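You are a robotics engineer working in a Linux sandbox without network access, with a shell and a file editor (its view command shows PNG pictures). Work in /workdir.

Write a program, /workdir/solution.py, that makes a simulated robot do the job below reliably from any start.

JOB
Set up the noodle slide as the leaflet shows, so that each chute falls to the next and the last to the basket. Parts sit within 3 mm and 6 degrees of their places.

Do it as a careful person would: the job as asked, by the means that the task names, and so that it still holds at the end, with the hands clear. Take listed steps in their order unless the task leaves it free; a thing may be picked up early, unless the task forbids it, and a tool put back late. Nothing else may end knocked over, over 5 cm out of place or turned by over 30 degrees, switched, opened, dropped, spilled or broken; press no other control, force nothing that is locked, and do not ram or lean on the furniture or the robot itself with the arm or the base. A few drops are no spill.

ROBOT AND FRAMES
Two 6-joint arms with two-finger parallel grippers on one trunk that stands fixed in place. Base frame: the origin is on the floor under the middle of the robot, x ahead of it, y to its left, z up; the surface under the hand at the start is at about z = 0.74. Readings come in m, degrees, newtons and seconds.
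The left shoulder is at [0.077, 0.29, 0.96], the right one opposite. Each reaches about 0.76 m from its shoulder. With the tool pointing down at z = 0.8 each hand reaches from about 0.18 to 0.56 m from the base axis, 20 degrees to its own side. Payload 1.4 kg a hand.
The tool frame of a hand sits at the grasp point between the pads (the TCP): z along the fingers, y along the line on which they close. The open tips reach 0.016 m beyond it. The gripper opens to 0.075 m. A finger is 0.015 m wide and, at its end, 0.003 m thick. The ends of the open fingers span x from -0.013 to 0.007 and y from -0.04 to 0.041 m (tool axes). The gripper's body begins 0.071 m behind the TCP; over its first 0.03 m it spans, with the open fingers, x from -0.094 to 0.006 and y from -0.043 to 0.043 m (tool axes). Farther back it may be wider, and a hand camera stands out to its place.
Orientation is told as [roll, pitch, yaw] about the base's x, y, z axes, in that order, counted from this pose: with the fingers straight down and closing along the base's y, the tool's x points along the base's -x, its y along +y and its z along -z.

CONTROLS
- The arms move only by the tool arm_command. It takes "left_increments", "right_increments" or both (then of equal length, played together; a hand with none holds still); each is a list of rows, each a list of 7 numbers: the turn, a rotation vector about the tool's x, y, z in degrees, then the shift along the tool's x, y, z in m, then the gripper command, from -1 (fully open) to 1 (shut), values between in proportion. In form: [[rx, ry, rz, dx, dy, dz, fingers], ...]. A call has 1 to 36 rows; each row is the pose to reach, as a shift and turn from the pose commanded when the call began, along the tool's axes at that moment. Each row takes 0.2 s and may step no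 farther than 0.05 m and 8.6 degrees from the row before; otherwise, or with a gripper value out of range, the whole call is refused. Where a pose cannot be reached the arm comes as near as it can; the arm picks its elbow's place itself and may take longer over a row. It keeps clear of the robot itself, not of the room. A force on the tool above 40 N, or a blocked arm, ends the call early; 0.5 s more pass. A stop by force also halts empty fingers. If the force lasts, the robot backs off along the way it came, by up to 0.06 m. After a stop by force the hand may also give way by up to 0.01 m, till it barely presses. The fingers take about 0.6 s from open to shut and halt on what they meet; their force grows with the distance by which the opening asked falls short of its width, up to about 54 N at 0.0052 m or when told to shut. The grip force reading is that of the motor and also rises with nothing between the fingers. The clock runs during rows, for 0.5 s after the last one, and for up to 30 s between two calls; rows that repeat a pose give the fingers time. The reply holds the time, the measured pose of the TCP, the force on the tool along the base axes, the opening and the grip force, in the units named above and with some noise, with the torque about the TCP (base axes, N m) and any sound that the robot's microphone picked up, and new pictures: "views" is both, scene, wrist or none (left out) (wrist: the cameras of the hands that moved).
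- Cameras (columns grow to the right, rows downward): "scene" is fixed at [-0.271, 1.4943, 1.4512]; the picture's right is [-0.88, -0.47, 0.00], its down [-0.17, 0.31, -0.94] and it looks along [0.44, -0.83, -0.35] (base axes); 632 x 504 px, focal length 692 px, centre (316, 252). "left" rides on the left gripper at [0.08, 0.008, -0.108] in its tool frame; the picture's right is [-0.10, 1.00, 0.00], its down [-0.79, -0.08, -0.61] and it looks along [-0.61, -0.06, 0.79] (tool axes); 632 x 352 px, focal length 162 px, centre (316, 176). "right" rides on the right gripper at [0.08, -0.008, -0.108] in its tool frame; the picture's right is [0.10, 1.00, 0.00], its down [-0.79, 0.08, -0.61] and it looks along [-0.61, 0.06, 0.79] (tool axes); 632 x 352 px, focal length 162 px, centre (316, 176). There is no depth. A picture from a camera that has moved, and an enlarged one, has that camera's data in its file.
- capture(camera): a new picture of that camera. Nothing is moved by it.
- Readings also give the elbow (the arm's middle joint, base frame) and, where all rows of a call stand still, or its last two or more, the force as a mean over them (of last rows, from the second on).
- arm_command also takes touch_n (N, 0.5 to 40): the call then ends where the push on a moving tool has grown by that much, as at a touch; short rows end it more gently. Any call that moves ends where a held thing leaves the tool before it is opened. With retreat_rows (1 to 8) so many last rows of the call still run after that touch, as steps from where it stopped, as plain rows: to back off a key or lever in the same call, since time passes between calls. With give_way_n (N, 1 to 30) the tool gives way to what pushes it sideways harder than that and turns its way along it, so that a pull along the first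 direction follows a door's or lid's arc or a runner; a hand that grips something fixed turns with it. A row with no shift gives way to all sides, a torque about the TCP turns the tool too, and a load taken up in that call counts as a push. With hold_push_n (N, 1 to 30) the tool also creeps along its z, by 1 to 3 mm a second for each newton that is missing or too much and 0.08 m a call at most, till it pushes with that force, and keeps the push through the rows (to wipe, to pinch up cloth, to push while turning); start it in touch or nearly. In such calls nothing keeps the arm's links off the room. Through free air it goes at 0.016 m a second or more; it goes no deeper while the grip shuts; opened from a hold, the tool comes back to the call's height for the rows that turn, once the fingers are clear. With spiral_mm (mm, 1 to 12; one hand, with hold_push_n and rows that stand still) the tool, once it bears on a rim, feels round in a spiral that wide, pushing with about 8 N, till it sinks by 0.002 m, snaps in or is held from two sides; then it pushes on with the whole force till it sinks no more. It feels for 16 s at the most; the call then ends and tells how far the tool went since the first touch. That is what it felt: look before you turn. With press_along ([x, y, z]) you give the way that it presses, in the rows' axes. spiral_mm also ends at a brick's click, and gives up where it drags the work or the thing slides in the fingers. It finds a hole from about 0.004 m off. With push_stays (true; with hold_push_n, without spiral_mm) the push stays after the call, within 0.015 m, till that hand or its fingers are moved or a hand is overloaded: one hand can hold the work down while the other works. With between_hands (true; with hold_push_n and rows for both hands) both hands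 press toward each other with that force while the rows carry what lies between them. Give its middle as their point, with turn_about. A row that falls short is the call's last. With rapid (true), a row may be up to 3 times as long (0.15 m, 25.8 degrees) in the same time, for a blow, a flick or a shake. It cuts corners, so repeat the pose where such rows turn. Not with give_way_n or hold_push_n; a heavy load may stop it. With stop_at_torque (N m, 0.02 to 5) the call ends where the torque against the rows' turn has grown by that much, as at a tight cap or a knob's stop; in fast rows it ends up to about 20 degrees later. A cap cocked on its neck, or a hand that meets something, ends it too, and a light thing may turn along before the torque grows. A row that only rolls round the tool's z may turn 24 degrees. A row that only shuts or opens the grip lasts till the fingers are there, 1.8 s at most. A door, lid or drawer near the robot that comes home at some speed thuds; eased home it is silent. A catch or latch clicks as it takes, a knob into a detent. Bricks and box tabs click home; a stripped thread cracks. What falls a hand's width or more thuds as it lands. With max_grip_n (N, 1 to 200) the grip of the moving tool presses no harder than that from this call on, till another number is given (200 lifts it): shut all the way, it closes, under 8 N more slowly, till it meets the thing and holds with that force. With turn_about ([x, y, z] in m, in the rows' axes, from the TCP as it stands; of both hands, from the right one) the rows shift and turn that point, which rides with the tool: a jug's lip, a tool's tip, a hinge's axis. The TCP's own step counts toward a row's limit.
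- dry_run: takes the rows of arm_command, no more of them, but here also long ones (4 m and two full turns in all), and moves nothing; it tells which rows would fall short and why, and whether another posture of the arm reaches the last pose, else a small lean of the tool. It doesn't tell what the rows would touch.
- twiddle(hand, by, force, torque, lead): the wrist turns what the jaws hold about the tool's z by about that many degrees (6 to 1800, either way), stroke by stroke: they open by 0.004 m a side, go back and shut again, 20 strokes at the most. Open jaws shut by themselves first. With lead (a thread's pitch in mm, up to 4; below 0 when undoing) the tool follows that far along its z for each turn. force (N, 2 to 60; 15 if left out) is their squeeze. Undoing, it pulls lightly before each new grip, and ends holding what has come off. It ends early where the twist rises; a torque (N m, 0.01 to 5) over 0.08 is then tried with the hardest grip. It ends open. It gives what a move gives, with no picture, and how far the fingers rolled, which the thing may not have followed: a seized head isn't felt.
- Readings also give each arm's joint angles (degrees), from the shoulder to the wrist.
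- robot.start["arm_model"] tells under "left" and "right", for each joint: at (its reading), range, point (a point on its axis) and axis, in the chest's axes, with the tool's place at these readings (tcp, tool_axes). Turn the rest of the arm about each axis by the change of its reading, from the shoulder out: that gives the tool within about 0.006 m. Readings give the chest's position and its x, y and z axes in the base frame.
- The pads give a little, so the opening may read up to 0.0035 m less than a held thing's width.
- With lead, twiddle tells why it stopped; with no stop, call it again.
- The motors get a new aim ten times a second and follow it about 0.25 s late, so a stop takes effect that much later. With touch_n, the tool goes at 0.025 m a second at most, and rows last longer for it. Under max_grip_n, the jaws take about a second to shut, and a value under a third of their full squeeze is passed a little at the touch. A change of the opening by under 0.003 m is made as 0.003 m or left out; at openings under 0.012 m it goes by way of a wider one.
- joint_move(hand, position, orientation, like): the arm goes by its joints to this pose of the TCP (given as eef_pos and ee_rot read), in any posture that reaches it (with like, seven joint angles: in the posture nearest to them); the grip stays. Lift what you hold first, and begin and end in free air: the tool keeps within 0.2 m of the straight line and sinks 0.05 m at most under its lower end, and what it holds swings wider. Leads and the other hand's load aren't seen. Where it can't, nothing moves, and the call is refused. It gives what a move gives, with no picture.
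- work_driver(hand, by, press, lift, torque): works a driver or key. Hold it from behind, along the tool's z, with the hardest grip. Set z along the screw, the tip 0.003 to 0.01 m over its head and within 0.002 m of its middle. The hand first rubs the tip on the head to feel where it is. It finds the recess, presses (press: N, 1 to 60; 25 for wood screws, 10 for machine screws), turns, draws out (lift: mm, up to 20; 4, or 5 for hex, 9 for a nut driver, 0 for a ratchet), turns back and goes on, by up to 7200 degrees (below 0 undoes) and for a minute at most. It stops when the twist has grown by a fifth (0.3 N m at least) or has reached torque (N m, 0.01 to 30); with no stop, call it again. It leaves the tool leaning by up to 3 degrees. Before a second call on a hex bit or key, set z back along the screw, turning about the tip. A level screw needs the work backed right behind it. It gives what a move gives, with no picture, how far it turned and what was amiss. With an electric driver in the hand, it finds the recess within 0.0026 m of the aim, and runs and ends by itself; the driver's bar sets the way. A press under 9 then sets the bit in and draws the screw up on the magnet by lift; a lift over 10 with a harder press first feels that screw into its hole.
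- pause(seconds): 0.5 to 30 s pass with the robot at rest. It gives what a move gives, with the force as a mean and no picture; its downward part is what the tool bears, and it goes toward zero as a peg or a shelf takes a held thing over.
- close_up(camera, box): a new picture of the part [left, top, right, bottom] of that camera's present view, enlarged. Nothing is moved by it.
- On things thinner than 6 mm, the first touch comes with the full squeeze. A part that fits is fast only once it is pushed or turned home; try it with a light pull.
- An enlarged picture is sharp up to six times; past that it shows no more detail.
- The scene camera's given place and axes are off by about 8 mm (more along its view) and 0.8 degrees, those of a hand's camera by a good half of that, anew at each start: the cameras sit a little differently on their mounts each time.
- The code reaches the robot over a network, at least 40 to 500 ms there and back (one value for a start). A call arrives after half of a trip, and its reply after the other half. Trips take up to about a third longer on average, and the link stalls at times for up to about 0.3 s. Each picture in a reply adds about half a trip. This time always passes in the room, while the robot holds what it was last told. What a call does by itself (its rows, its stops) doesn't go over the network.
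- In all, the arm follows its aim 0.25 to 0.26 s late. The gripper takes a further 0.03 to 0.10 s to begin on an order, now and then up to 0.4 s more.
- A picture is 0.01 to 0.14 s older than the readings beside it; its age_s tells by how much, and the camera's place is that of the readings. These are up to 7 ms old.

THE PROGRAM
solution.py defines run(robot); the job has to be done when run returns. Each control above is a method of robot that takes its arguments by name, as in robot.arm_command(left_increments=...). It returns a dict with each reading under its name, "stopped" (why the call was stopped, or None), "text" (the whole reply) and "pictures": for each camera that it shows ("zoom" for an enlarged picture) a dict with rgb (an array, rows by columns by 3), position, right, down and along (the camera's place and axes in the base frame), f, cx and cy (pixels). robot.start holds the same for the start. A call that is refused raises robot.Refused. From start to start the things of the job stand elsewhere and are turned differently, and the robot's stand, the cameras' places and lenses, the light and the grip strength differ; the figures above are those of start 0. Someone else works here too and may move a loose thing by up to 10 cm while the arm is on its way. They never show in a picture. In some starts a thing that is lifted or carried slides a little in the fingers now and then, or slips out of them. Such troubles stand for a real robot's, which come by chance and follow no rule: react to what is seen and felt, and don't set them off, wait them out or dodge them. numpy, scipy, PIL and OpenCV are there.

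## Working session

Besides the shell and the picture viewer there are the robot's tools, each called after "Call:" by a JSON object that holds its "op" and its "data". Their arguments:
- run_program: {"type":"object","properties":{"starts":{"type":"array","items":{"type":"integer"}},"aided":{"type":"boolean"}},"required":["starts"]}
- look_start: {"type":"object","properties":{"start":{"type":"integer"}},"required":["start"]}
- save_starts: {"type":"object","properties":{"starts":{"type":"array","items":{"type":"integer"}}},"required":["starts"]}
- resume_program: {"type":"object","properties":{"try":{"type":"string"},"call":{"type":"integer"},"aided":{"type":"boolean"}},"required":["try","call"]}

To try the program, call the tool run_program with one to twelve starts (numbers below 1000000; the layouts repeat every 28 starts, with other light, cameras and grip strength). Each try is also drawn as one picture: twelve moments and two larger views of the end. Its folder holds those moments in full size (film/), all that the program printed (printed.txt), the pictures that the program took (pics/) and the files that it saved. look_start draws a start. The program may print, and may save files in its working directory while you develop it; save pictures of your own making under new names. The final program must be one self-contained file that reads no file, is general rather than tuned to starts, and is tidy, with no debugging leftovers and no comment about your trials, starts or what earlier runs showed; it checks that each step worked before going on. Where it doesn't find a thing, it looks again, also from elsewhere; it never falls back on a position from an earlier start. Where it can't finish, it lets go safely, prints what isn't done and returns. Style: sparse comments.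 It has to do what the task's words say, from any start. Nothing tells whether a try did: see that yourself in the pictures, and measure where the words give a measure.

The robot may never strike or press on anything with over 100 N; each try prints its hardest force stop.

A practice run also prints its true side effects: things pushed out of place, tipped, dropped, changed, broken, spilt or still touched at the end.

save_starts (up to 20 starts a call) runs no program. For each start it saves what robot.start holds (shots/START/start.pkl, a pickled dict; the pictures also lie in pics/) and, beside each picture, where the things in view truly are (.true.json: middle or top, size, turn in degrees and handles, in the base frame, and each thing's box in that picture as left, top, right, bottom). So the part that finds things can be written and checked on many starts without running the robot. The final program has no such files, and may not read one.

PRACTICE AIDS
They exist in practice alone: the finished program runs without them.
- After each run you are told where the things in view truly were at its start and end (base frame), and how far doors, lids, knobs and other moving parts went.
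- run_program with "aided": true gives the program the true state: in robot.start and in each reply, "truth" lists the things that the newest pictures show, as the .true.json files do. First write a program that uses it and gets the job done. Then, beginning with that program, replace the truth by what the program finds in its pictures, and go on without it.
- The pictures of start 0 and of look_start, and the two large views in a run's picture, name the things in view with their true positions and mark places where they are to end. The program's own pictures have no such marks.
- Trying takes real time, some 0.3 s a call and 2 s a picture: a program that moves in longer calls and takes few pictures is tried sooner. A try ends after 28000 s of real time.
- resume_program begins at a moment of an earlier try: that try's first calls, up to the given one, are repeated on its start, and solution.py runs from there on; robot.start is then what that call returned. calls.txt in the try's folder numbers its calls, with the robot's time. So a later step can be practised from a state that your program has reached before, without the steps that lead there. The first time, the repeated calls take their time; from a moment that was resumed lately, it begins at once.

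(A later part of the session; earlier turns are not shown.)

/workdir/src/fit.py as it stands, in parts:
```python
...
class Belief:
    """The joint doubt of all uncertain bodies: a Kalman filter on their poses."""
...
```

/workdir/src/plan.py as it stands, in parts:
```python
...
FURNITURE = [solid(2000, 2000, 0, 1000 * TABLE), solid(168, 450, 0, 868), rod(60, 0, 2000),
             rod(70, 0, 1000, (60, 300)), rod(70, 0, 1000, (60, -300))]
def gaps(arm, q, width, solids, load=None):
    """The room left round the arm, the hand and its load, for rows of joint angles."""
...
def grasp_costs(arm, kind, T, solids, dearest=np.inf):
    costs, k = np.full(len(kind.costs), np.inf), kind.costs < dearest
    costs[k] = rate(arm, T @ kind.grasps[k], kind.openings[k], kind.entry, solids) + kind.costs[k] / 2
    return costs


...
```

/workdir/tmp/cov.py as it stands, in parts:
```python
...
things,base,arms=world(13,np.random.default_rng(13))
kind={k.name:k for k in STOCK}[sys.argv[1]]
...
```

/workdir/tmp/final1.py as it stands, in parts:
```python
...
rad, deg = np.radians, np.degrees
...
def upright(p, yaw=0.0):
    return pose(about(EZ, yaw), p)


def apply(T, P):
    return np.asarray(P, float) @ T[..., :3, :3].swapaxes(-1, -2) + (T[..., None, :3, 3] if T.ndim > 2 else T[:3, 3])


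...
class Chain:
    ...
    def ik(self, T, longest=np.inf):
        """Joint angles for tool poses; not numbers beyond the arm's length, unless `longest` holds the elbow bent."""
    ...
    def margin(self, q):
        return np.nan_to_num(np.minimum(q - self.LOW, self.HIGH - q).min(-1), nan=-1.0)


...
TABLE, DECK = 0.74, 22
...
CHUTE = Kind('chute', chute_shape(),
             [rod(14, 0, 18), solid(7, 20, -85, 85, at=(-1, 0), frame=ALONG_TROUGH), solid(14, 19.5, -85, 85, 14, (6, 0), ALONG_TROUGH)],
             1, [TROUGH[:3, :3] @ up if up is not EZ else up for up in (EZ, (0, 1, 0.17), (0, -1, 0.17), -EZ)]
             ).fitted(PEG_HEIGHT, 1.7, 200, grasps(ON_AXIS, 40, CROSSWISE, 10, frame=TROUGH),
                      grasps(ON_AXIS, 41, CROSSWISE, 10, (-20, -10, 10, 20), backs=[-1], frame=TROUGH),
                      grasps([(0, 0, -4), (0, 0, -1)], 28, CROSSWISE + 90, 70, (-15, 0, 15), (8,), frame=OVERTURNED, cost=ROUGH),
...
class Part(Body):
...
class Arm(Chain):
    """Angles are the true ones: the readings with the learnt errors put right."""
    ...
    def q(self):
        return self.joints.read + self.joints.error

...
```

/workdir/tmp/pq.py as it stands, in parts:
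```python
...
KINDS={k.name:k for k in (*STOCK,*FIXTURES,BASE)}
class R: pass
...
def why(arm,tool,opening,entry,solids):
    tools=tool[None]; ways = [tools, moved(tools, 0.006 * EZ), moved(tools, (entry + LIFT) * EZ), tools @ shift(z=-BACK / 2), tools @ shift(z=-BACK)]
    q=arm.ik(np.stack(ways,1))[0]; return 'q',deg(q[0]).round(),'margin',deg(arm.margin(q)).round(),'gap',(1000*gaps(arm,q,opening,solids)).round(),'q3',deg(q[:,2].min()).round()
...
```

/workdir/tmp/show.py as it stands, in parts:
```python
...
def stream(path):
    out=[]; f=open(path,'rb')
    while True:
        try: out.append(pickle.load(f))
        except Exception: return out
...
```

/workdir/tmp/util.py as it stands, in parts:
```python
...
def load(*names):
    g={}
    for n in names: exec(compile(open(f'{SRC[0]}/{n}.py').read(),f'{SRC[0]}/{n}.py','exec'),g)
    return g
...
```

View /workdir/tmp/a.png

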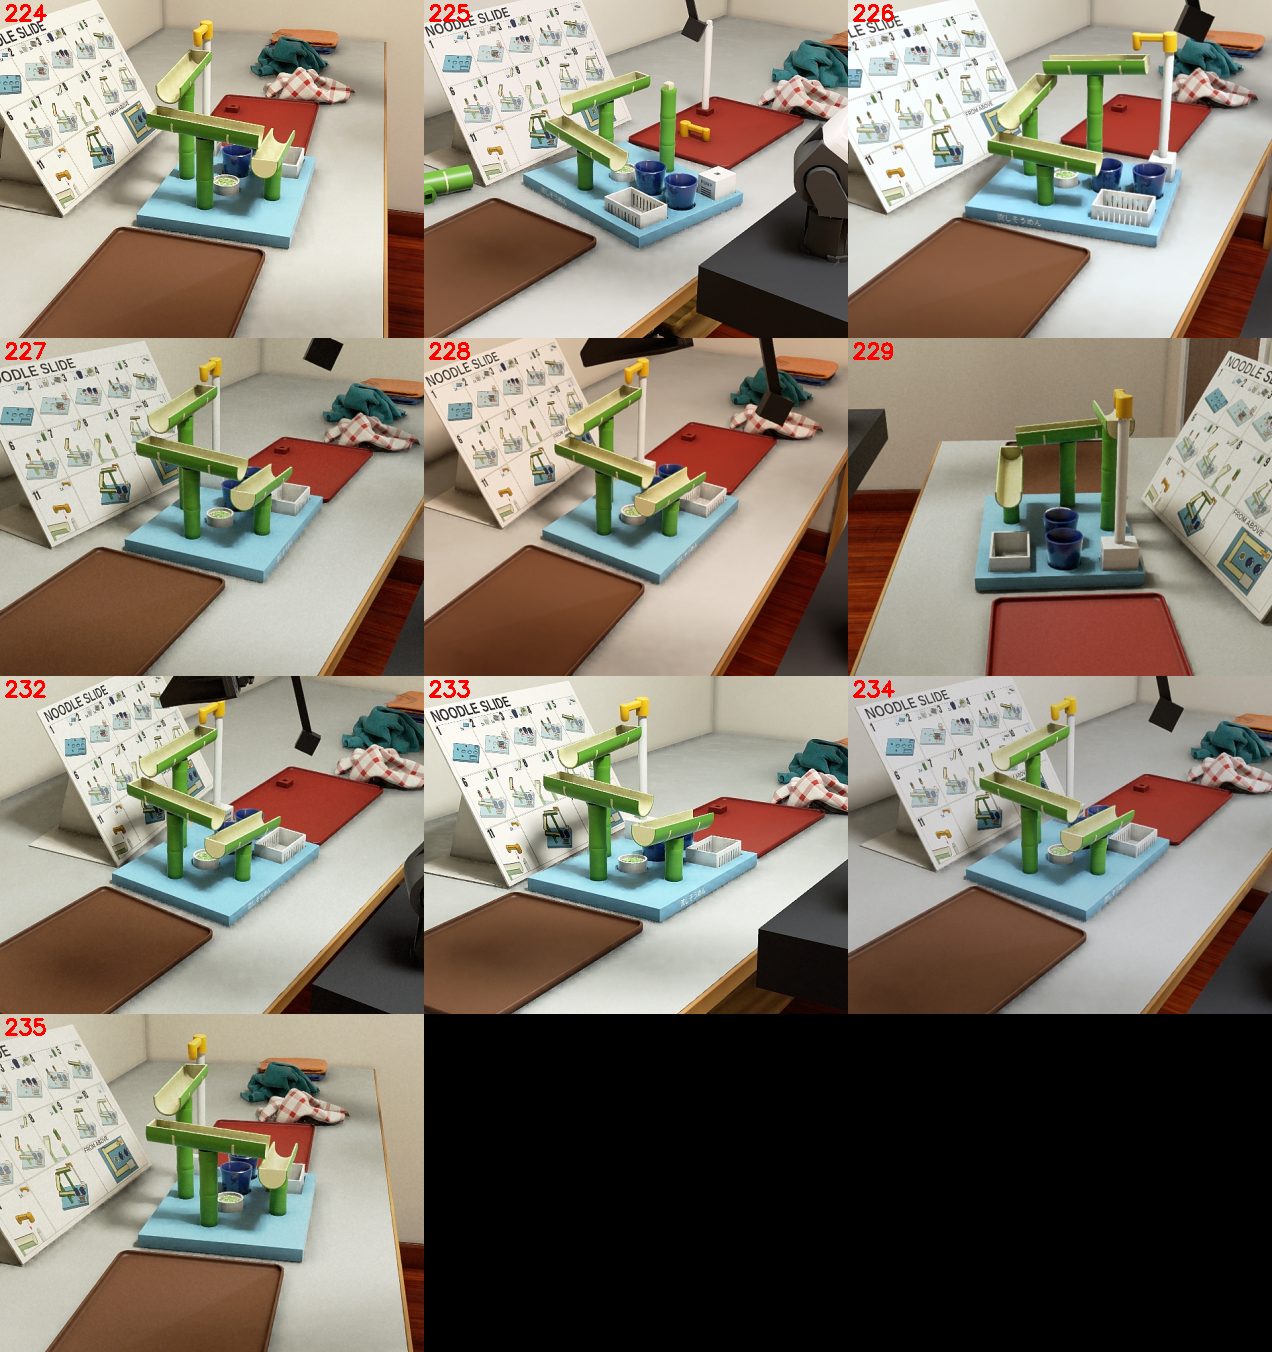

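```bash
cd /workdir && N=50 W=230 ./lg 046:225 850 1031 'PICK|aim|put|SETBACK|close|inspect|gripped|find chute|wide|tight|in hand|BLOCKED|measured|width|NOTE|reach|go left.* t1[0-7]' | grep -v 'go left 1 0.02 (.* 1010\|go left 1 0.02 (350' | head -50; grep -h "held thing" runs/04[156]*/log.txt runs/03[25]*/log.txt | grep NOTE | cut -c1-200
```

```text
851 aim 13 highest chute left (608 401 743 y-91 t1) lean 37.96 41.0 False
853 go left 1 0.02 (588 398 880 y11 t162)
855 inspect 0.97 361 [0.1 -1.5 1.9 -1.1 0.6 -0.] (607 401 745 y-91 t1) ERR(-2 1 1 y0 t1/0)
855 PICK 13 highest chute left (607 401 745 y-91 t1) lean 36.91 41.0 False
855 go left 1 0.02 (591 392 824 y-31 t144)
857 close 0.88 260 [-0.7 -0.1 0.4 0. 0.3 0.4] (606 402 745 y-91 t1) ERR(-2 1 1 y1 t1/0)
859 reach [0. -1.3 -2.7 -0.1 -0. 0.3] [-2.2 -1.4 -1.9 -0.3 0.2 -0.3]
860 reach [1.5 -0.3 -1.4 0.2 -0.2 0.5] [-1.8 -0.5 -2.3 -0.3 0. -0.1]
861 reach [2.8 0.1 0.2 0.4 -0.2 0.5] [3.7 -0.6 2.1 0.2 -0.8 0.1]
862 width 40.5 41.0
863 gripped 0.84 [-0. -2.9 -1. 0.1 0. 1.7] [1.4 0.9 0.4 1.5 0.3 0.3]
864 put highest chute slot 0.76
864 go left 3 0.02 (514 45 985 y55 t143)
865 NOTE stopped in row 1 (left hand): the held thing left the tool; the commanded pose is now the measured one ['stopped in row 1 (left hand): the held thing left the tool; the commanded pose is now the measured one']
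865 SETBACK stopped in row 1 (left hand): the held thing left the tool; the commanded pose is now the measured one 
865 go left 2 0.02 (350 435 1173 y25 t105)
895 find chute 0.88(611 381 758 y-94 t69)* 0.87(611 381 758 y-94 t69) 0.84(611 387 758 y79 t70)
895 aim 13 highest chute left (611 381 758 y-94 t69) lean 21.82 44.5 (409 -35 759 y180 t80)
895 go left 1 0.02 (615 378 880 y8 t156)
897 inspect 0.94 229 [-0.8 -0.5 -0.6 1.8 0.4 0.3] (610 382 758 y-94 t67) ERR(-1 2 0 y-1 t67/66)
897 PICK 13 highest chute left (610 382 758 y-94 t67) lean 24.07 44.5 (409 -35 759 y180 t80)
897 go left 1 0.02 (603 377 830 y-69 t156)
899 close 0.97 231 [-1.4 -0.9 -0. -0.1 -0.2 0.1] (610 383 759 y-94 t67) ERR(-2 4 1 y-1 t66/66)
901 reach [1.6 -0.1 -1. -0.2 -0.3 0.4] [-0.3 1.5 0. 0. 0.1 0.1]
902 width 42.2 44.5
903 gripped 0.95 [2.1 2.1 -1.1 -1. 0.9 5.2] [0.2 0.4 0.2 0.7 0.2 0.3]
904 put highest chute (409 -35 759 y180 t80) 0.2
904 go left 3 0.02 (410 -54 812 y-112 t170)
905 NOTE stopped in row 4 (left hand): the held thing left the tool; the commanded pose is now the measured one ['stopped in row 4 (left hand): the held thing left the tool; the commanded pose is now the measured one']
905 SETBACK stopped in row 4 (left hand): the held thing left the tool; the commanded pose is now the measured one 
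935 find chute 0.91(725 372 752 y-110 t80)* 0.89(729 377 750 y62 t80) 0.87(729 377 751 y62 t80)
935 SETBACK no chute within reach 
[865 p335 1360s]   NOTE stopped in row 1 (left hand): the held thing left the tool; the commanded pose is now the measured one ['stopped in row 1 (left hand): the held thing left the tool; the command
[905 p352 1553s]   NOTE stopped in row 4 (left hand): the held thing left the tool; the commanded pose is now the measured one ['stopped in row 4 (left hand): the held thing left the tool; the command
[66 p30 221s]   NOTE stopped in row 8 (right hand): the held thing left the tool; the commanded pose is now the measured one ['stopped in row 8 (right hand): the held thing left the tool; the commande
```

```bash
cd /workdir && grep "find chute" runs/046_start225/log.txt | tail -4 | cut -c1-150; grep "find leaflet" runs/046_start225/log.txt | tail -1;  cd tmp && cat > pq3.py <<'E'
from pq import *
import show
snaps=show.stream('/workdir/runs/046_start225/snaps.pkl'); s=snaps[-1]
r=R(); r.start=pickle.load(open('/workdir/shots/0/start.pkl','rb')); B=Belief(); arms=[Arm(r,sd,B) for sd in ('left','right')]
things=[Part(KINDS[a],T) for a,T,_ in s[6]]
print([(t.kind.name,(1000*t.T[:3,3]).round()) for t in things if t.kind.name in('leaflet','brown tray','chute')])
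np.set_printoptions(precision=2,suppress=True,linewidth=200)
for sgn in (1,-1):
  for rest in CHUTE.rests[1:3]:
    T=upright((0.733,0.368,TABLE),rad(-110))@rest
    if abs(T[0,2])>0.5 and np.sign(T[0,2])==sgn: part=Part(CHUTE,T)
  print('foot toward robot' if sgn>0 else 'foot away',part.T[:3,3],apply(part.T,CHUTE.shape.middle))
  solids=FURNITURE+[b for t in things for b in t.solids()]
  arm=arms[0]; tools=part.T@CHUTE.grasps; q=arm.ik(tools); ok=arm.margin(q)>rad(3); print('reach',ok.sum())
  c=grasp_costs(arm,CHUTE,part.T,solids); print('free',np.isfinite(c).sum(), 'table only', np.isfinite(grasp_costs(arm,CHUTE,part.T,FURNITURE)).sum())
  G_=[gaps(arm,q[g][None],CHUTE.openings[g],solids)[0] for g in np.flatnonzero(ok)]
  for k in np.argsort(G_)[::-1][:6]:
      g=np.flatnonzero(ok)[k]; print(CHUTE.widths[g],tools[g][:3,3],tools[g][:3,2],*why(arm,tools[g],CHUTE.openings[g],CHUTE.entry,solids))
E
python3 pq3.py; cat cov.py | head -40
```

```text
[935 p366 1597s] find chute 0.91(725 372 752 y-110 t80)* 0.89(729 377 750 y62 t80) 0.87(729 377 751 y62 t80)
[965 p380 1697s] find chute 0.91(726 372 752 y-110 t81)* 0.90(725 372 752 y-110 t81) 0.86(729 377 751 y61 t80)
[995 p394 1797s] find chute 0.92(725 373 752 y-110 t80)* 0.90(728 378 751 y62 t79) 0.89(728 378 751 y62 t79)
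[1025 p408 1899s] find chute 0.93(725 372 752 y-110 t81)* 0.88(728 377 751 y61 t79) 0.87(728 377 751 y61 t80)
[1025 p408 1889s] find leaflet
[('chute', array([535., 195., 812.])), ('chute', array([576.,  90., 862.])), ('brown tray', array([533., 465., 740.]))]
foot toward robot [0.71 0.38 0.75] [0.73 0.37 0.76]
reach 68
free 1 table only 1
0.028 [0.7  0.38 0.76] [ 0.69 -0.25 -0.68] q [ 11.  76. -47.  18.  22.  21.] margin [23. 23. 22. 36. 46.] gap [ 3.  9. 30. 24. 30.] q3 -48.0
0.028 [0.7  0.38 0.76] [ 0.77 -0.28 -0.58] q [ 12.  71. -31.   0.  26.  19.] margin [39. 39. 39. 50. 58.] gap [-7. -1. 30. 10. 27.] q3 -31.0
0.028 [0.7  0.38 0.76] [ 0.83 -0.3  -0.47] q [ 13.  69. -21. -15.  29.  16.] margin [49. 49. 50. 56. 57.] gap [-23. -17.  13.  -9.   0.] q3 -21.0
0.041 [0.75 0.38 0.76] [ 0.8   0.59 -0.09] q [  2.  88. -28. -53. -34. -84.] margin [30. 32. 34. 28. 22.] gap [-27. -21.  12. -24. -21.] q3 -28.0
0.041 [0.73 0.33 0.76] [ 0.8   0.59 -0.09] q [ -4.  83. -17. -60. -40. -85.] margin [28. 29. 30. 23. 18.] gap [-27. -21.  -9. -24. -21.] q3 -17.0
0.041 [0.73 0.35 0.76] [ 0.8   0.59 -0.09] q [ -2.  85. -20. -58. -38. -85.] margin [30. 30. 32. 24. 20.] gap [-27. -21.   8. -24. -21.] q3 -20.0
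foot away [0.76 0.36 0.75] [0.73 0.37 0.76]
reach 1135
free 43 table only 112
0.0035 [0.71 0.33 0.78] [ 0.85 -0.38 -0.37] q [  7.  66.  -2. -39.  28.  99.] margin [19. 19. 19. 18. 17.] gap [17. 23. 30. 26. 30.] q3 -2.0
0.0035 [0.71 0.33 0.78] [ 0.92 -0.12 -0.37] q [ 11.  69.  -9. -38.  18. -80.] margin [38. 38. 38. 39. 39.] gap [17. 22. 30. 27. 30.] q3 -9.0
0.0035 [0.71 0.33 0.78] [ 0.93  0.   -0.36] q [  9.  67.  -4. -42.   8. -81.] margin [37. 37. 37. 37. 37.] gap [16. 22. 21. 17. 10.] q3 -4.0
0.0035 [0.71 0.33 0.78] [ 0.93  0.13 -0.34] q [  7.  67.  -2. -45.  -2. -82.] margin [36. 36. 36. 36. 34.] gap [16. 16.  9.  4. -9.] q3 -2.0
0.0035 [0.71 0.33 0.78] [ 0.79 -0.49 -0.36] q [  9.  67.  -5. -35.  38. 101.] margin [17. 17. 17. 15. 14.] gap [15. 21. 30. 26. 30.] q3 -5.0
0.0035 [0.72 0.37 0.78] [ 0.93  0.   -0.36] q [ 13.  70. -11. -38.  12. -80.] margin [38. 38. 38. 39. 39.] gap [14. 20. 30. 26. 30.] q3 -11.0
from pl import *
things,base,arms=world(13,np.random.default_rng(13))
kind={k.name:k for k in STOCK}[sys.argv[1]]
for ri in map(int,sys.argv[2].split(',')):
  print('rest',ri)
  for x,y in (0.45,0.35),(0.6,0.35),(0.65,0.35),(0.69,0.35),(0.72,0.35):
    out=[]
    for yaw in range(-180,180,45):
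        T=upright((x,y,0.74),rad(yaw))@kind.rests[ri]
        c=grasp_costs(arms[0],kind,T,FURNITURE); g=c.argmin()
        out.append('%2.0f/%-4.1f'%(c[g],1000*kind.widths[g]) if np.isfinite(c[g]) else '   -   ')
    print(x,y,*out)
```

```bash
cd /workdir && ls && wc -l src/*.py && cat mk.sh
```

```text
__pycache__
lg
mk.sh
old
pics
runs
shots
sm
solution.py
src
start0
tmp
   176 src/arm.py
    40 src/colour.py
    54 src/dev.py
   335 src/fit.py
   713 src/job.py
   164 src/kin.py
   272 src/parts.py
   183 src/plan.py
   234 src/seek.py
   123 src/shape.py
    91 src/xa.py
    21 src/xp.py
    12 src/xq.py
    18 src/xr.py
  2436 total
#!/bin/sh
# mk.sh [final] : builds solution.py
cd /workdir/src
ALL="kin shape colour fit parts arm seek plan job"
if [ "$1" = final ]; then for n in $ALL; do cat $n.py; done | grep -v '#DBG' > ../solution.py
else for n in ${*:-$ALL} dev; do cat $n.py; done > ../solution.py; fi
```

```bash
cd /workdir && cat src/parts.py
```

```text
# ---------------------------------------------------------------- the hand (mm)

OPEN, NARROW = 0.075, 0.016
FINGER = np.array([(-72, -93, 19, 12), (-64, -93, 21, 12), (-48, -59, 19, 8), (-35, -45, 14, 7), (-20, -31, 7.5, 6),
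                   (-2, -19, 4, 4), (15, -6.5, 2, 2)])  # z, x of the back edge, thickness in front and behind


def fingers_shape(width):
    lofts, y = [], 500 * width
    for s in 1, -1:
        rings = np.array([[(6, s * y, z), (6, s * (y + front), z), (x, s * (y + back), z), (x, s * y, z)][::s]
                          for z, x, front, back in FINGER])
        lofts.append(loft([np.tile(rings[0].mean(0), (4, 1)), *rings, np.tile(rings[-1].mean(0), (4, 1))], BLACK))
    return Shape(*lofts)


PALM = Shape(squared([(0, 0, -96), (50, 46, -96), (50, 46, -70), (0, 0, -70)], BLACK, (-42, 0)),
             turned([(0, -210), (32, -210), (32, -96), (0, -96)], BLACK, (-44, 0), n=8))
CAMERA_HOUSING = Shape(turned([(0, -139), (17, -129), (17, -111), (0, -101)], BLACK, (89, 0), n=8),
                       squared([(0, 0, -130), (45, 7, -130), (45, 7, -116), (0, 0, -116)], BLACK, (30, 0)))


def hand_balls(width):
    """Centres and radii, with some room to spare, of balls that fill the hand."""
    balls = [(x, y, -82, 18) for x in (-81, -56, -31, -7) for y in (-30, -10, 10, 30)]
    balls += [(-44, 0, z, 35) for z in (-115, -145, -175)] + [(-80, 0, -112, 22), (89, 9, -120, 18), (89, -9, -120, 18)]
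    balls += [(x, 0, -123, 12) for x in (0, 20, 40, 60)]
    for z in 14, 8, 1, -7, -16, -27, -39, -52, -64:
        back, r = np.interp(z, FINGER[:, 0], FINGER[:, 1]), max(np.interp(z, FINGER[:, 0], FINGER[:, 2]) / 2, 1.5)
        for x in np.linspace(6 - r, back + r, int((6 - back) / max(7, 1.8 * r)) + 1):
            balls += [(x, s * (500 * width + r), z, r + 2 - z / 35) for s in (1, -1)]
    balls = np.array(balls) / 1000
    return balls[:, :3], balls[:, 3]


# ----------------------------------------------------------------- the toy (mm)

TABLE, DECK = 0.74, 22
PEGS = (-35, -70), (-95, 25), (0, 85)
RECESSES = (-28, 7.5), (42, 7.5), (112, 7.5)
PUMP_POCKET, BASKET_POCKET = (120, 85, 21, 26), (90, -70, 44.25, 29.7)
RECESS_DEPTH, POCKET_DEPTH, PEG_HEIGHT = 8, 16, 12
POST_HEIGHT, PUMP_HEIGHT, RISER_HEIGHT = 50, 50, 205
TROUGH = pose(about(EY, rad(5)), (0, 0, 0.03565))
END_FOR_END = TROUGH @ upright((0, 0, 0), math.pi) @ inv(TROUGH)


def base_shape():
    a = np.arange(24) * math.pi / 12
    circle = np.c_[np.cos(a), np.sin(a)]
    square = np.array([(1, -1), (1, 0), (1, 1), (0, 1), (-1, 1), (-1, 0), (-1, -1), (0, -1)])
    lofts, holes = [squared([(0, 0, 3), (150, 118, 3), (150, 118, DECK), (0, 0, DECK)], BLUE, ghost=[2])], []
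    lofts += [peg(6, DECK, DECK + PEG_HEIGHT, GREEN, BLUE, at) for at in PEGS]
    for at in RECESSES:
        floor = DECK - RECESS_DEPTH
        lofts.append(turned([(25, DECK), (24, DECK), (24, floor), (0, floor)], BLUE, at, ghost=[0]))
        holes.append(circle * 24.3 + at)
    for x, y, a, b in PUMP_POCKET, BASKET_POCKET:
        floor = DECK - POCKET_DEPTH
        lofts.append(squared([(a + 1, b + 1, DECK), (a, b, DECK), (a, b, floor), (0, 0, floor)], BLUE, (x, y), [0]))
        holes.append(square * (a, b) + (x, y))
    return Shape(*lofts, pierced(square * (150, 118), holes, DECK, BLUE))


def chute_shape():
    a = np.linspace(0, math.pi, 15)

    def bowl(r):
        return np.r_[[(-r, 8)], np.c_[-r * np.cos(a), -r * np.sin(a)], [(r, 8)]]

    def ring(section, x):
        return 1000 * apply(TROUGH, np.c_[np.full(len(section), x), section] / 1000)

    def wall(outer, inner, x):
        return ring(np.r_[bowl(outer), [(18.8, 8)], bowl(inner)[::-1], [(-18.8, 8)]], x)

    def seam(x, way):
        rings = [ring(np.r_[bowl(r), bowl(r)[::-1]], x) for r in (20, 18.8, 17)]
        return loft(rings[::way], [GREEN, CREAM][::way], ghost=[0, 1])

    dam, hub = bowl(17.01), np.zeros((17, 2))
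    return Shape(loft([wall(18.8, 18.8, -85), wall(20, 17, -85), wall(20, 17, 85), wall(18.8, 18.8, 85)],
                      [[GREEN] * 17 + [CREAM] * 18 + [GREEN]] * 3), seam(-85, 1), seam(85, 1),
                 loft([ring(hub, -84.99), ring(dam, -84.99), ring(dam, -81.5), ring(hub, -81.5)], CREAM),
                 turned([(0, 0), (14, 0), (14, 17.6)], GREEN))


def chute_walls():
    staves = [solid(85, 3.5, -20, -17, frame=TROUGH @ pose(about(EX, rad(a)))) for a in range(-80, 81, 20)]
    sides = [solid(85, 1.5, -3, 8, at=(0, y), frame=TROUGH) for y in (-18.5, 18.5)]
    return staves + sides + [solid(1.75, 17, -15, 8, at=(-83.25, 0), frame=TROUGH), rod(14, 0, 17)]


def spout_shape():
    section = [(2.8, 14.1), (5, 15), (5.9, 17.2), (5.9, 22.8), (5, 25), (2.8, 25.9)]
    section += [(-y, z) for y, z in section[::-1]]
    return Shape(turned([(0, 0), (10.9, 0), (10.9, 25.8), (10.3, 27.2), (8.9, 27.8), (0, 27.8)], YELLOW),
                 turned([(0, 0), (4.9, 0), (7.35, 3.9), (7.35, 24.5), (6.6, 26.3), (4.85, 27), (0, 27)], YELLOW, (51.8, 0)),
                 loft([[(x, y, z) for y, z in section] for x in (7.5, 49)], YELLOW), sharp=False)


def grasps(points, width, headings, best_lean, side_leans=(0,), backs=(0, 6), spares=(17,), frame=np.eye(4), cost=0):
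    """Rows of: tool pose in the part's frame, width there, opening to come with, cost, whether too rough for fitting."""
    choices = grid(range(len(points)), range(len(backs)), range(len(spares)), headings, np.arange(-120, 121, 7.5), side_leans)
    (k, b, s), (heading, lean, side) = choices[:, :3].astype(int).T, choices[:, 3:].T
    tools = frame @ pose(hand_axes(rad(heading), rad(lean), rad(side)), np.array(points)[k] / 1000)
    tools = tools @ pose(p=np.outer(np.array(backs)[b], -EZ / 1000))
    total = cost + 0.3 * k + 0.7 * b + 2.5 * s + ((lean - best_lean) / 40) ** 2 + np.minimum((side / 20) ** 2, 1)
    return tools, np.full(len(k), width / 1000), np.minimum((width + np.array(spares)[s]) / 1000, OPEN), total, np.full(len(k), cost >= ROUGH)


class Kind:
    """`turns`: how many ways round it looks alike. `ups`: which of its directions may point up when it lies still."""

    def __init__(self, name, shape, solids, turns, ups=(EZ,), yaws=(0, 360), floor=0, paints=None):
        self.name, self.shape, self.solids, self.yaws, self.round = name, shape, solids, rad(yaws), turns > 4
        self.turns, self.floor = upright((0, 0, 0), np.arange(turns) * 2 * math.pi / turns), floor / 1000
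        self.rests = [self.resting(Rotation.align_vectors([EZ], [up])[0].as_matrix()) for up in ups]
        self.paints = paints or sorted(set(shape.paint))
        self.core, self.skin = self.dots(0.6, 0.02), self.dots(1, 0.016)

    def resting(self, R):
        """The pose, turned so, that stands on the origin."""
        return pose(R, -(R @ self.shape.middle) * (1, 1, 0) - (self.shape.points @ R[2]).min() * EZ)

    def leanings(self):
        """Poses between those of lying still, as against a rim; none with the part reaching high."""
        ways, a = self.turns[:, :3, :3], rad(np.arange(0, 360, 30))[:, None]
        ups = np.concatenate([np.cos(a) * one + np.sin(a) * two for one, two in ((EZ, EX), (EZ, EY), (EX, EY))])
        ups = ups[np.unique(np.round(ups @ ways @ (1, 2 ** 0.5, 3 ** 0.5), 5).max(0), return_index=True)[1]]
        poses = [self.resting(Rotation.align_vectors([EZ], [up])[0].as_matrix()) for up in ups if np.abs(up).max() < 0.99]
        return [T for T in poses if apply(T, self.shape.points)[:, 2].max() < 0.085]

    def dots(self, scale, gap):
        dots = np.concatenate([apply(frame, grid(*[np.linspace(-h, h, int(2 * h / gap) + 2)
                                                   for h in scale * (half - 0.3 * corner * (EX + EY))]))
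                               for frame, half, corner in self.solids])
        return dots[(np.abs(dots - self.shape.middle) < self.shape.high - self.shape.middle + 0.025).all(1)]

    def fitted(self, entry, slack, force, *families, untouched=slice(0), walls=None, wobble=0.15):
        """`entry`: how deep it goes into its place; `slack`: how far off it may be as it enters (mm)."""
        self.entry, self.slack, self.force, self.pegged = entry / 1000, slack / 1000, force, entry == PEG_HEIGHT
        self.play = np.r_[[0.0002 if self.pegged else self.slack] * 2, 0.0001, rad([wobble, wobble, 2.5])]
        tools, widths, openings, costs, rough = (np.concatenate(column) for column in zip(*families))
        free = np.zeros(len(tools), bool)
        for opening in np.unique(openings):
            centres, radii = hand_balls(opening)
            free[openings == opening] = clearance(apply(tools[openings == opening], centres), radii, walls or self.solids) > 0
        pads = np.array([(x, s, z) for z in range(-20, 16, 5) for s in (500, -500) for x in (6, np.interp(z, FINGER[:, 0], FINGER[:, 1]))])
        pads = pads * np.where([0, 1, 0], widths[:, None, None], 1) / 1000
        free &= clearance(apply(tools, pads), 0, self.solids[untouched]) > -0.0005
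        self.grasps, self.widths, self.openings, self.costs, self.rough = (a[free] for a in (tools, widths, openings, costs, rough))
        keys = np.round((self.turns[:, None] @ self.grasps).reshape(len(self.turns), -1, 16) @ np.sqrt(np.arange(2, 18)), 7)
        self.family = np.unique(keys.min(0), return_inverse=True)[1]
        return self


def tray(name, paint, *beside):
    a = rad(np.arange(4)[:, None] * 90 + [0, 30, 60, 90]).ravel()
    centres, ways = np.repeat([(1, 1), (-1, 1), (-1, -1), (1, -1)], 4, 0) * (98, 148), np.c_[np.cos(a), np.sin(a)]
    rings = [np.c_[centres * (r > 0) + r * ways, np.full(16, z)] for r, z in ((0, 0), (14, 0), (17, 10), (15, 13), (10, 5), (9, 0.5), (0, 0.5))]
    rims = [solid(4, 165, 0, 13, at=(s * 111, 0)) for s in (1, -1)] + [solid(115, 4, 0, 13, at=(0, s * 161)) for s in (1, -1)]
    return Kind(name, Shape(loft(rings, paint), sharp=False), [solid(115, 165, 0, 5), *rims, *beside], 1, yaws=(-25, 25), floor=5)


def leaflet():
    slant = pose(about(EY, rad(28)))
    rings = [1000 * apply(slant, np.array([(x, -y, z), (x, y, z), (-x, y, z), (-x, -y, z)]) / 1000)
             for x, y, z in ((0, 0, 0), (1, 210, 0), (1, 210, 297), (0, 0, 297))]
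    return Kind('leaflet', Shape(loft(rings, WHITE)), [solid(8, 212, 0, 300, at=(4, 0), frame=slant)], 1,
                yaws=(-30, 30), paints=[OTHER])


ROUND, CROSSWISE, ROUGH = np.arange(0, 360, 15), np.array([0, 180]), 4
ALL_FACES = [EZ, EX, EY, -EZ]
OVERTURNED, ON_SIDE = pose(about(EX, math.pi)), {s: pose(about(EX, s * math.pi / 2)) for s in (1, -1)}
ALONG_TROUGH = TROUGH @ pose(about(EY, math.pi / 2))
BASE = Kind('base', base_shape(), [solid(150, 118, -20, DECK)] + [solid(6, 6, DECK, DECK + PEG_HEIGHT, at=at) for at in PEGS],
            1, floor=DECK)
CLOTHS = solid(150, 150, 0, 60, at=(0, -355))
FIXTURES = tray('red tray', RED, CLOTHS), tray('brown tray', BROWN), leaflet()
POST = Kind('post', Shape(turned([(0, 0), (13.5, 0), (13.1, 6), (13.1, 40), (13.55, 50), (0, 50)], GREEN),
                          peg(6, 50, 62, CREAM, GREEN)), [rod(13.5, 0, 50), solid(6, 6, 50, 62)], 4, [EZ, EX]
            ).fitted(PEG_HEIGHT, 1.7, 200, grasps([(0, 0, 22), (0, 0, 30)], 26, ROUND, 22, spares=(17, 9)),
                     grasps([(0, 0, 25)], 26, ROUND, 60, backs=[11], spares=(17, 9), cost=ROUGH),
                     grasps([(0, 0, -25)], 26, ROUND, 60, backs=[11], frame=OVERTURNED, cost=ROUGH),
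                     *[grasps([(0, 31 * s, 0)], 62, CROSSWISE, 0, (-8, 0, 8), (6, 10), frame=ON_SIDE[s], cost=ROUGH) for s in ON_SIDE])
CUP = Kind('cup', Shape(turned([(0, 0), (21.2, 0), (27.2, 49.8), (24.45, 49.8), (19, 5), (0, 5)], [OTHER] * 2 + [NAVY] * 3)),
           [rod(24, 0, 25), rod(27, 25, 50)], 24, [EZ, (1, 0, 0.12), -EZ], paints=[NAVY]
           ).fitted(RECESS_DEPTH, 1.8, 25, grasps([(0, 0, 38)], 53, ROUND, 10, spares=(17, 10)),
                    grasps([(0, 0, -25)], 50, ROUND, 10, frame=OVERTURNED, cost=ROUGH))
DISH = Kind('dish', Shape(turned([(0, 0), (22.5, 0), (22.5, 24), (19.8, 24), (19.8, 15), (0, 15)], [OTHER] * 2 + [WHITE] * 2 + [OTHER])),
            [rod(22.5, 0, 24)], 24, paints=[GREEN]
            ).fitted(RECESS_DEPTH, 1.5, 30, grasps([(0, 0, 27)], 45, ROUND, 5, backs=[0]))
PUMP = Kind('pump', Shape(squared([(0, 0, 0), (20, 24.8, 0), (20, 24.8, 50), (5, 5, 50), (5, 5, 38), (0, 0, 38)], WHITE)),
            [solid(20, 25, 0, 50)], 2, ALL_FACES
            ).fitted(POCKET_DEPTH, 1.0, 40, grasps([(0, 0, 36), (0, 10, 36), (0, -10, 36)], 40, CROSSWISE + 90, 15, spares=(17, 9)),
                     grasps([(0, 0, 36), (8, 0, 36), (-8, 0, 36)], 50, CROSSWISE, 15, spares=(17, 9)),
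                     grasps([(0, 0, -20)], 40, CROSSWISE + 90, 15, frame=OVERTURNED, cost=ROUGH),
                     grasps([(0, 0, -20)], 50, CROSSWISE, 15, frame=OVERTURNED, cost=ROUGH),
                     *[grasps([(0, 25 * s, 0)], 50, CROSSWISE, 0, (-10, 0, 10), frame=ON_SIDE[s], cost=ROUGH) for s in ON_SIDE])
BASKET = Kind('basket', Shape(squared([(0, 0, 0), (42.5, 28, 0), (42.5, 28, 38), (39.5, 25, 38), (39.5, 25, 3), (0, 0, 3)], WHITE)),
              [solid(42.5, 28, 0, 38)], 2, ALL_FACES
              ).fitted(POCKET_DEPTH, 1.7, 30, grasps([(0, 0, 36), (15, 0, 36), (-15, 0, 36)], 56, CROSSWISE, 10, backs=[0]),
                       grasps([(41, 0, 28), (-41, 0, 28)], 3, CROSSWISE + 90, 10, backs=[0], cost=ROUGH),
                       grasps([(0, 26.5, 28), (0, -26.5, 28)], 3, CROSSWISE, 10, backs=[0], cost=ROUGH),
                       grasps([(x, 0, -15) for x in (0, 20, -20)], 56, CROSSWISE, 10, frame=OVERTURNED, cost=ROUGH),
                       *[grasps([(0, 19 * s, 15)], 38, CROSSWISE, 0, frame=ON_SIDE[s], cost=ROUGH) for s in ON_SIDE],
                       walls=[solid(42.5, 28, 0, 3)] + [wall for s in (1, -1) for wall in (
                           solid(1.5, 28, 0, 38, at=(41 * s, 0)), solid(42.5, 1.5, 0, 38, at=(0, 26.5 * s)))])
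ON_AXIS = [(x, 0, 0) for x in (0, 20, -20, 40, -40)]
CHUTE = Kind('chute', chute_shape(),
             [rod(14, 0, 18), solid(7, 20, -85, 85, at=(-1, 0), frame=ALONG_TROUGH), solid(14, 19.5, -85, 85, 14, (6, 0), ALONG_TROUGH)],
             1, [TROUGH[:3, :3] @ up if up is not EZ else up for up in (EZ, (0, 1, 0.17), (0, -1, 0.17), -EZ)]
             ).fitted(PEG_HEIGHT, 1.7, 200, grasps(ON_AXIS, 40, CROSSWISE, 10, frame=TROUGH),
                      grasps(ON_AXIS, 41, CROSSWISE, 10, (-20, -10, 10, 20), backs=[-1], frame=TROUGH),
                      grasps([(0, 0, -4), (0, 0, -1)], 28, CROSSWISE + 90, 70, (-15, 0, 15), (8,), frame=OVERTURNED, cost=ROUGH),
                      grasps([(0, 0, 22)], 44.5, CROSSWISE, 10, (-98, -90, -82, 82, 90, 98), (10, 15), cost=ROUGH),
                      grasps([(x, y, 11) for x in (0, 40, -40) for y in (18.5, -18.5)], 3.5, CROSSWISE, 10, (-12, 0, 12), [0],
                             frame=TROUGH, cost=ROUGH + 1),
                      grasps([(-83.25, y, z) for y, z in ((0, 6), (4, 8), (-4, 8))], 3, CROSSWISE + 90, 20, backs=(0, 4),
                             frame=TROUGH, cost=ROUGH + 2), walls=chute_walls())
RISER = Kind('riser', Shape(turned([(0, 12), (7.5, 12), (7.5, 193), (0, 193)], WHITE), peg(4.5, 193, 205, WHITE, WHITE),
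                            squared([(0, 0, 0), (3, 3, 0), (4.5, 4.5, 2.3), (4.5, 4.5, 12)], WHITE)),
             [rod(7.5, 0, 205)], 4, [EZ, EX]
             ).fitted(PEG_HEIGHT, 1.6, 200, grasps([(0, 0, z) for z in (70, 95, 120, 145, 170)], 15, ROUND, 50, backs=(0, 11)),
                      grasps([(0, 0, z) for z in (30, 100, 175)], 15, ROUND, 70, backs=[14], spares=(17, 9), cost=ROUGH),
                      grasps([(0, 0, -z) for z in (30, 100, 175)], 15, ROUND, 70, backs=[14], spares=(17, 9), frame=OVERTURNED, cost=ROUGH),
                      wobble=4)
SPOUT = Kind('spout', spout_shape(), [rod(11, 0, 28), rod(7.5, 0, 27, (52, 0)), solid(26, 6, 14, 26, at=(26, 0))], 1,
             [EZ, (-0.068, 1, 0), (-0.068, -1, 0), -EZ]
             ).fitted(PEG_HEIGHT, 1.6, 200, grasps([(0, 0, 20)], 22, np.arange(0, 360, 7.5), 20, backs=(0, 7, 10, 13), spares=(17, 9)),
                      grasps([(24.2, 0, 17)], 70, CROSSWISE + 90, 20, backs=(0, 7, 11), cost=2),
                      grasps([(24.2, 0, -12)], 70, CROSSWISE + 90, 20, backs=(3, 9), frame=OVERTURNED, cost=ROUGH),
                      grasps([(0, 0, -8)], 22, ROUND, 20, backs=(0, 7, 12), frame=OVERTURNED, cost=ROUGH),
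                      *[grasps([(0, 14 * s, 0)], 28, CROSSWISE, 0, (-10, 0, 10), (7, 11), frame=ON_SIDE[s], cost=ROUGH) for s in ON_SIDE],
                      untouched=slice(1, 3), wobble=5)
STOCK = {PUMP: 1, BASKET: 1, CUP: 2, DISH: 1, POST: 6, CHUTE: 3, RISER: 1, SPOUT: 1}


class Part(Body):
    def __init__(self, kind, T):
        super().__init__(T, kind.shape)
        self.kind, self.home = kind, None

    def solids(self):
        return placed(self.kind.solids, self.place())


class Slot:
    """Where a part belongs: on the base, or on the part in an earlier slot."""

    def __init__(self, name, kind, on=None, at=(0, 0), z=0, yaw=0):
        self.name, self.kind, self.on, self.part = name, kind, on, None
        self.T = upright(np.r_[at, z] / 1000, rad(yaw))
        self.home = self.T if on is None else on.home @ self.T


def leaflet_steps():
    pump = Slot('pump', PUMP, None, PUMP_POCKET[:2], DECK - POCKET_DEPTH)
    steps = [pump, Slot('basket', BASKET, None, BASKET_POCKET[:2], DECK - POCKET_DEPTH)]
    steps += [Slot(kind.name, kind, None, at, DECK - RECESS_DEPTH) for kind, at in zip((CUP, CUP, DISH), RECESSES[1:] + RECESSES[:1])]
    towers = [Slot('post', POST, None, at, DECK) for at in PEGS]
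    steps += towers
    for name, yaw in ('lowest chute', 0), ('middle chute', -90), ('highest chute', 180):
        steps.append(Slot(name, CHUTE, towers[0], z=POST_HEIGHT, yaw=yaw))
        towers = [Slot('post', POST, below, z=POST_HEIGHT) for below in towers[1:]]
        steps += towers
    riser = Slot('riser', RISER, pump, z=PUMP_HEIGHT - PEG_HEIGHT)
    return steps + [riser, Slot('spout', SPOUT, riser, z=RISER_HEIGHT - PEG_HEIGHT, yaw=180)]
```

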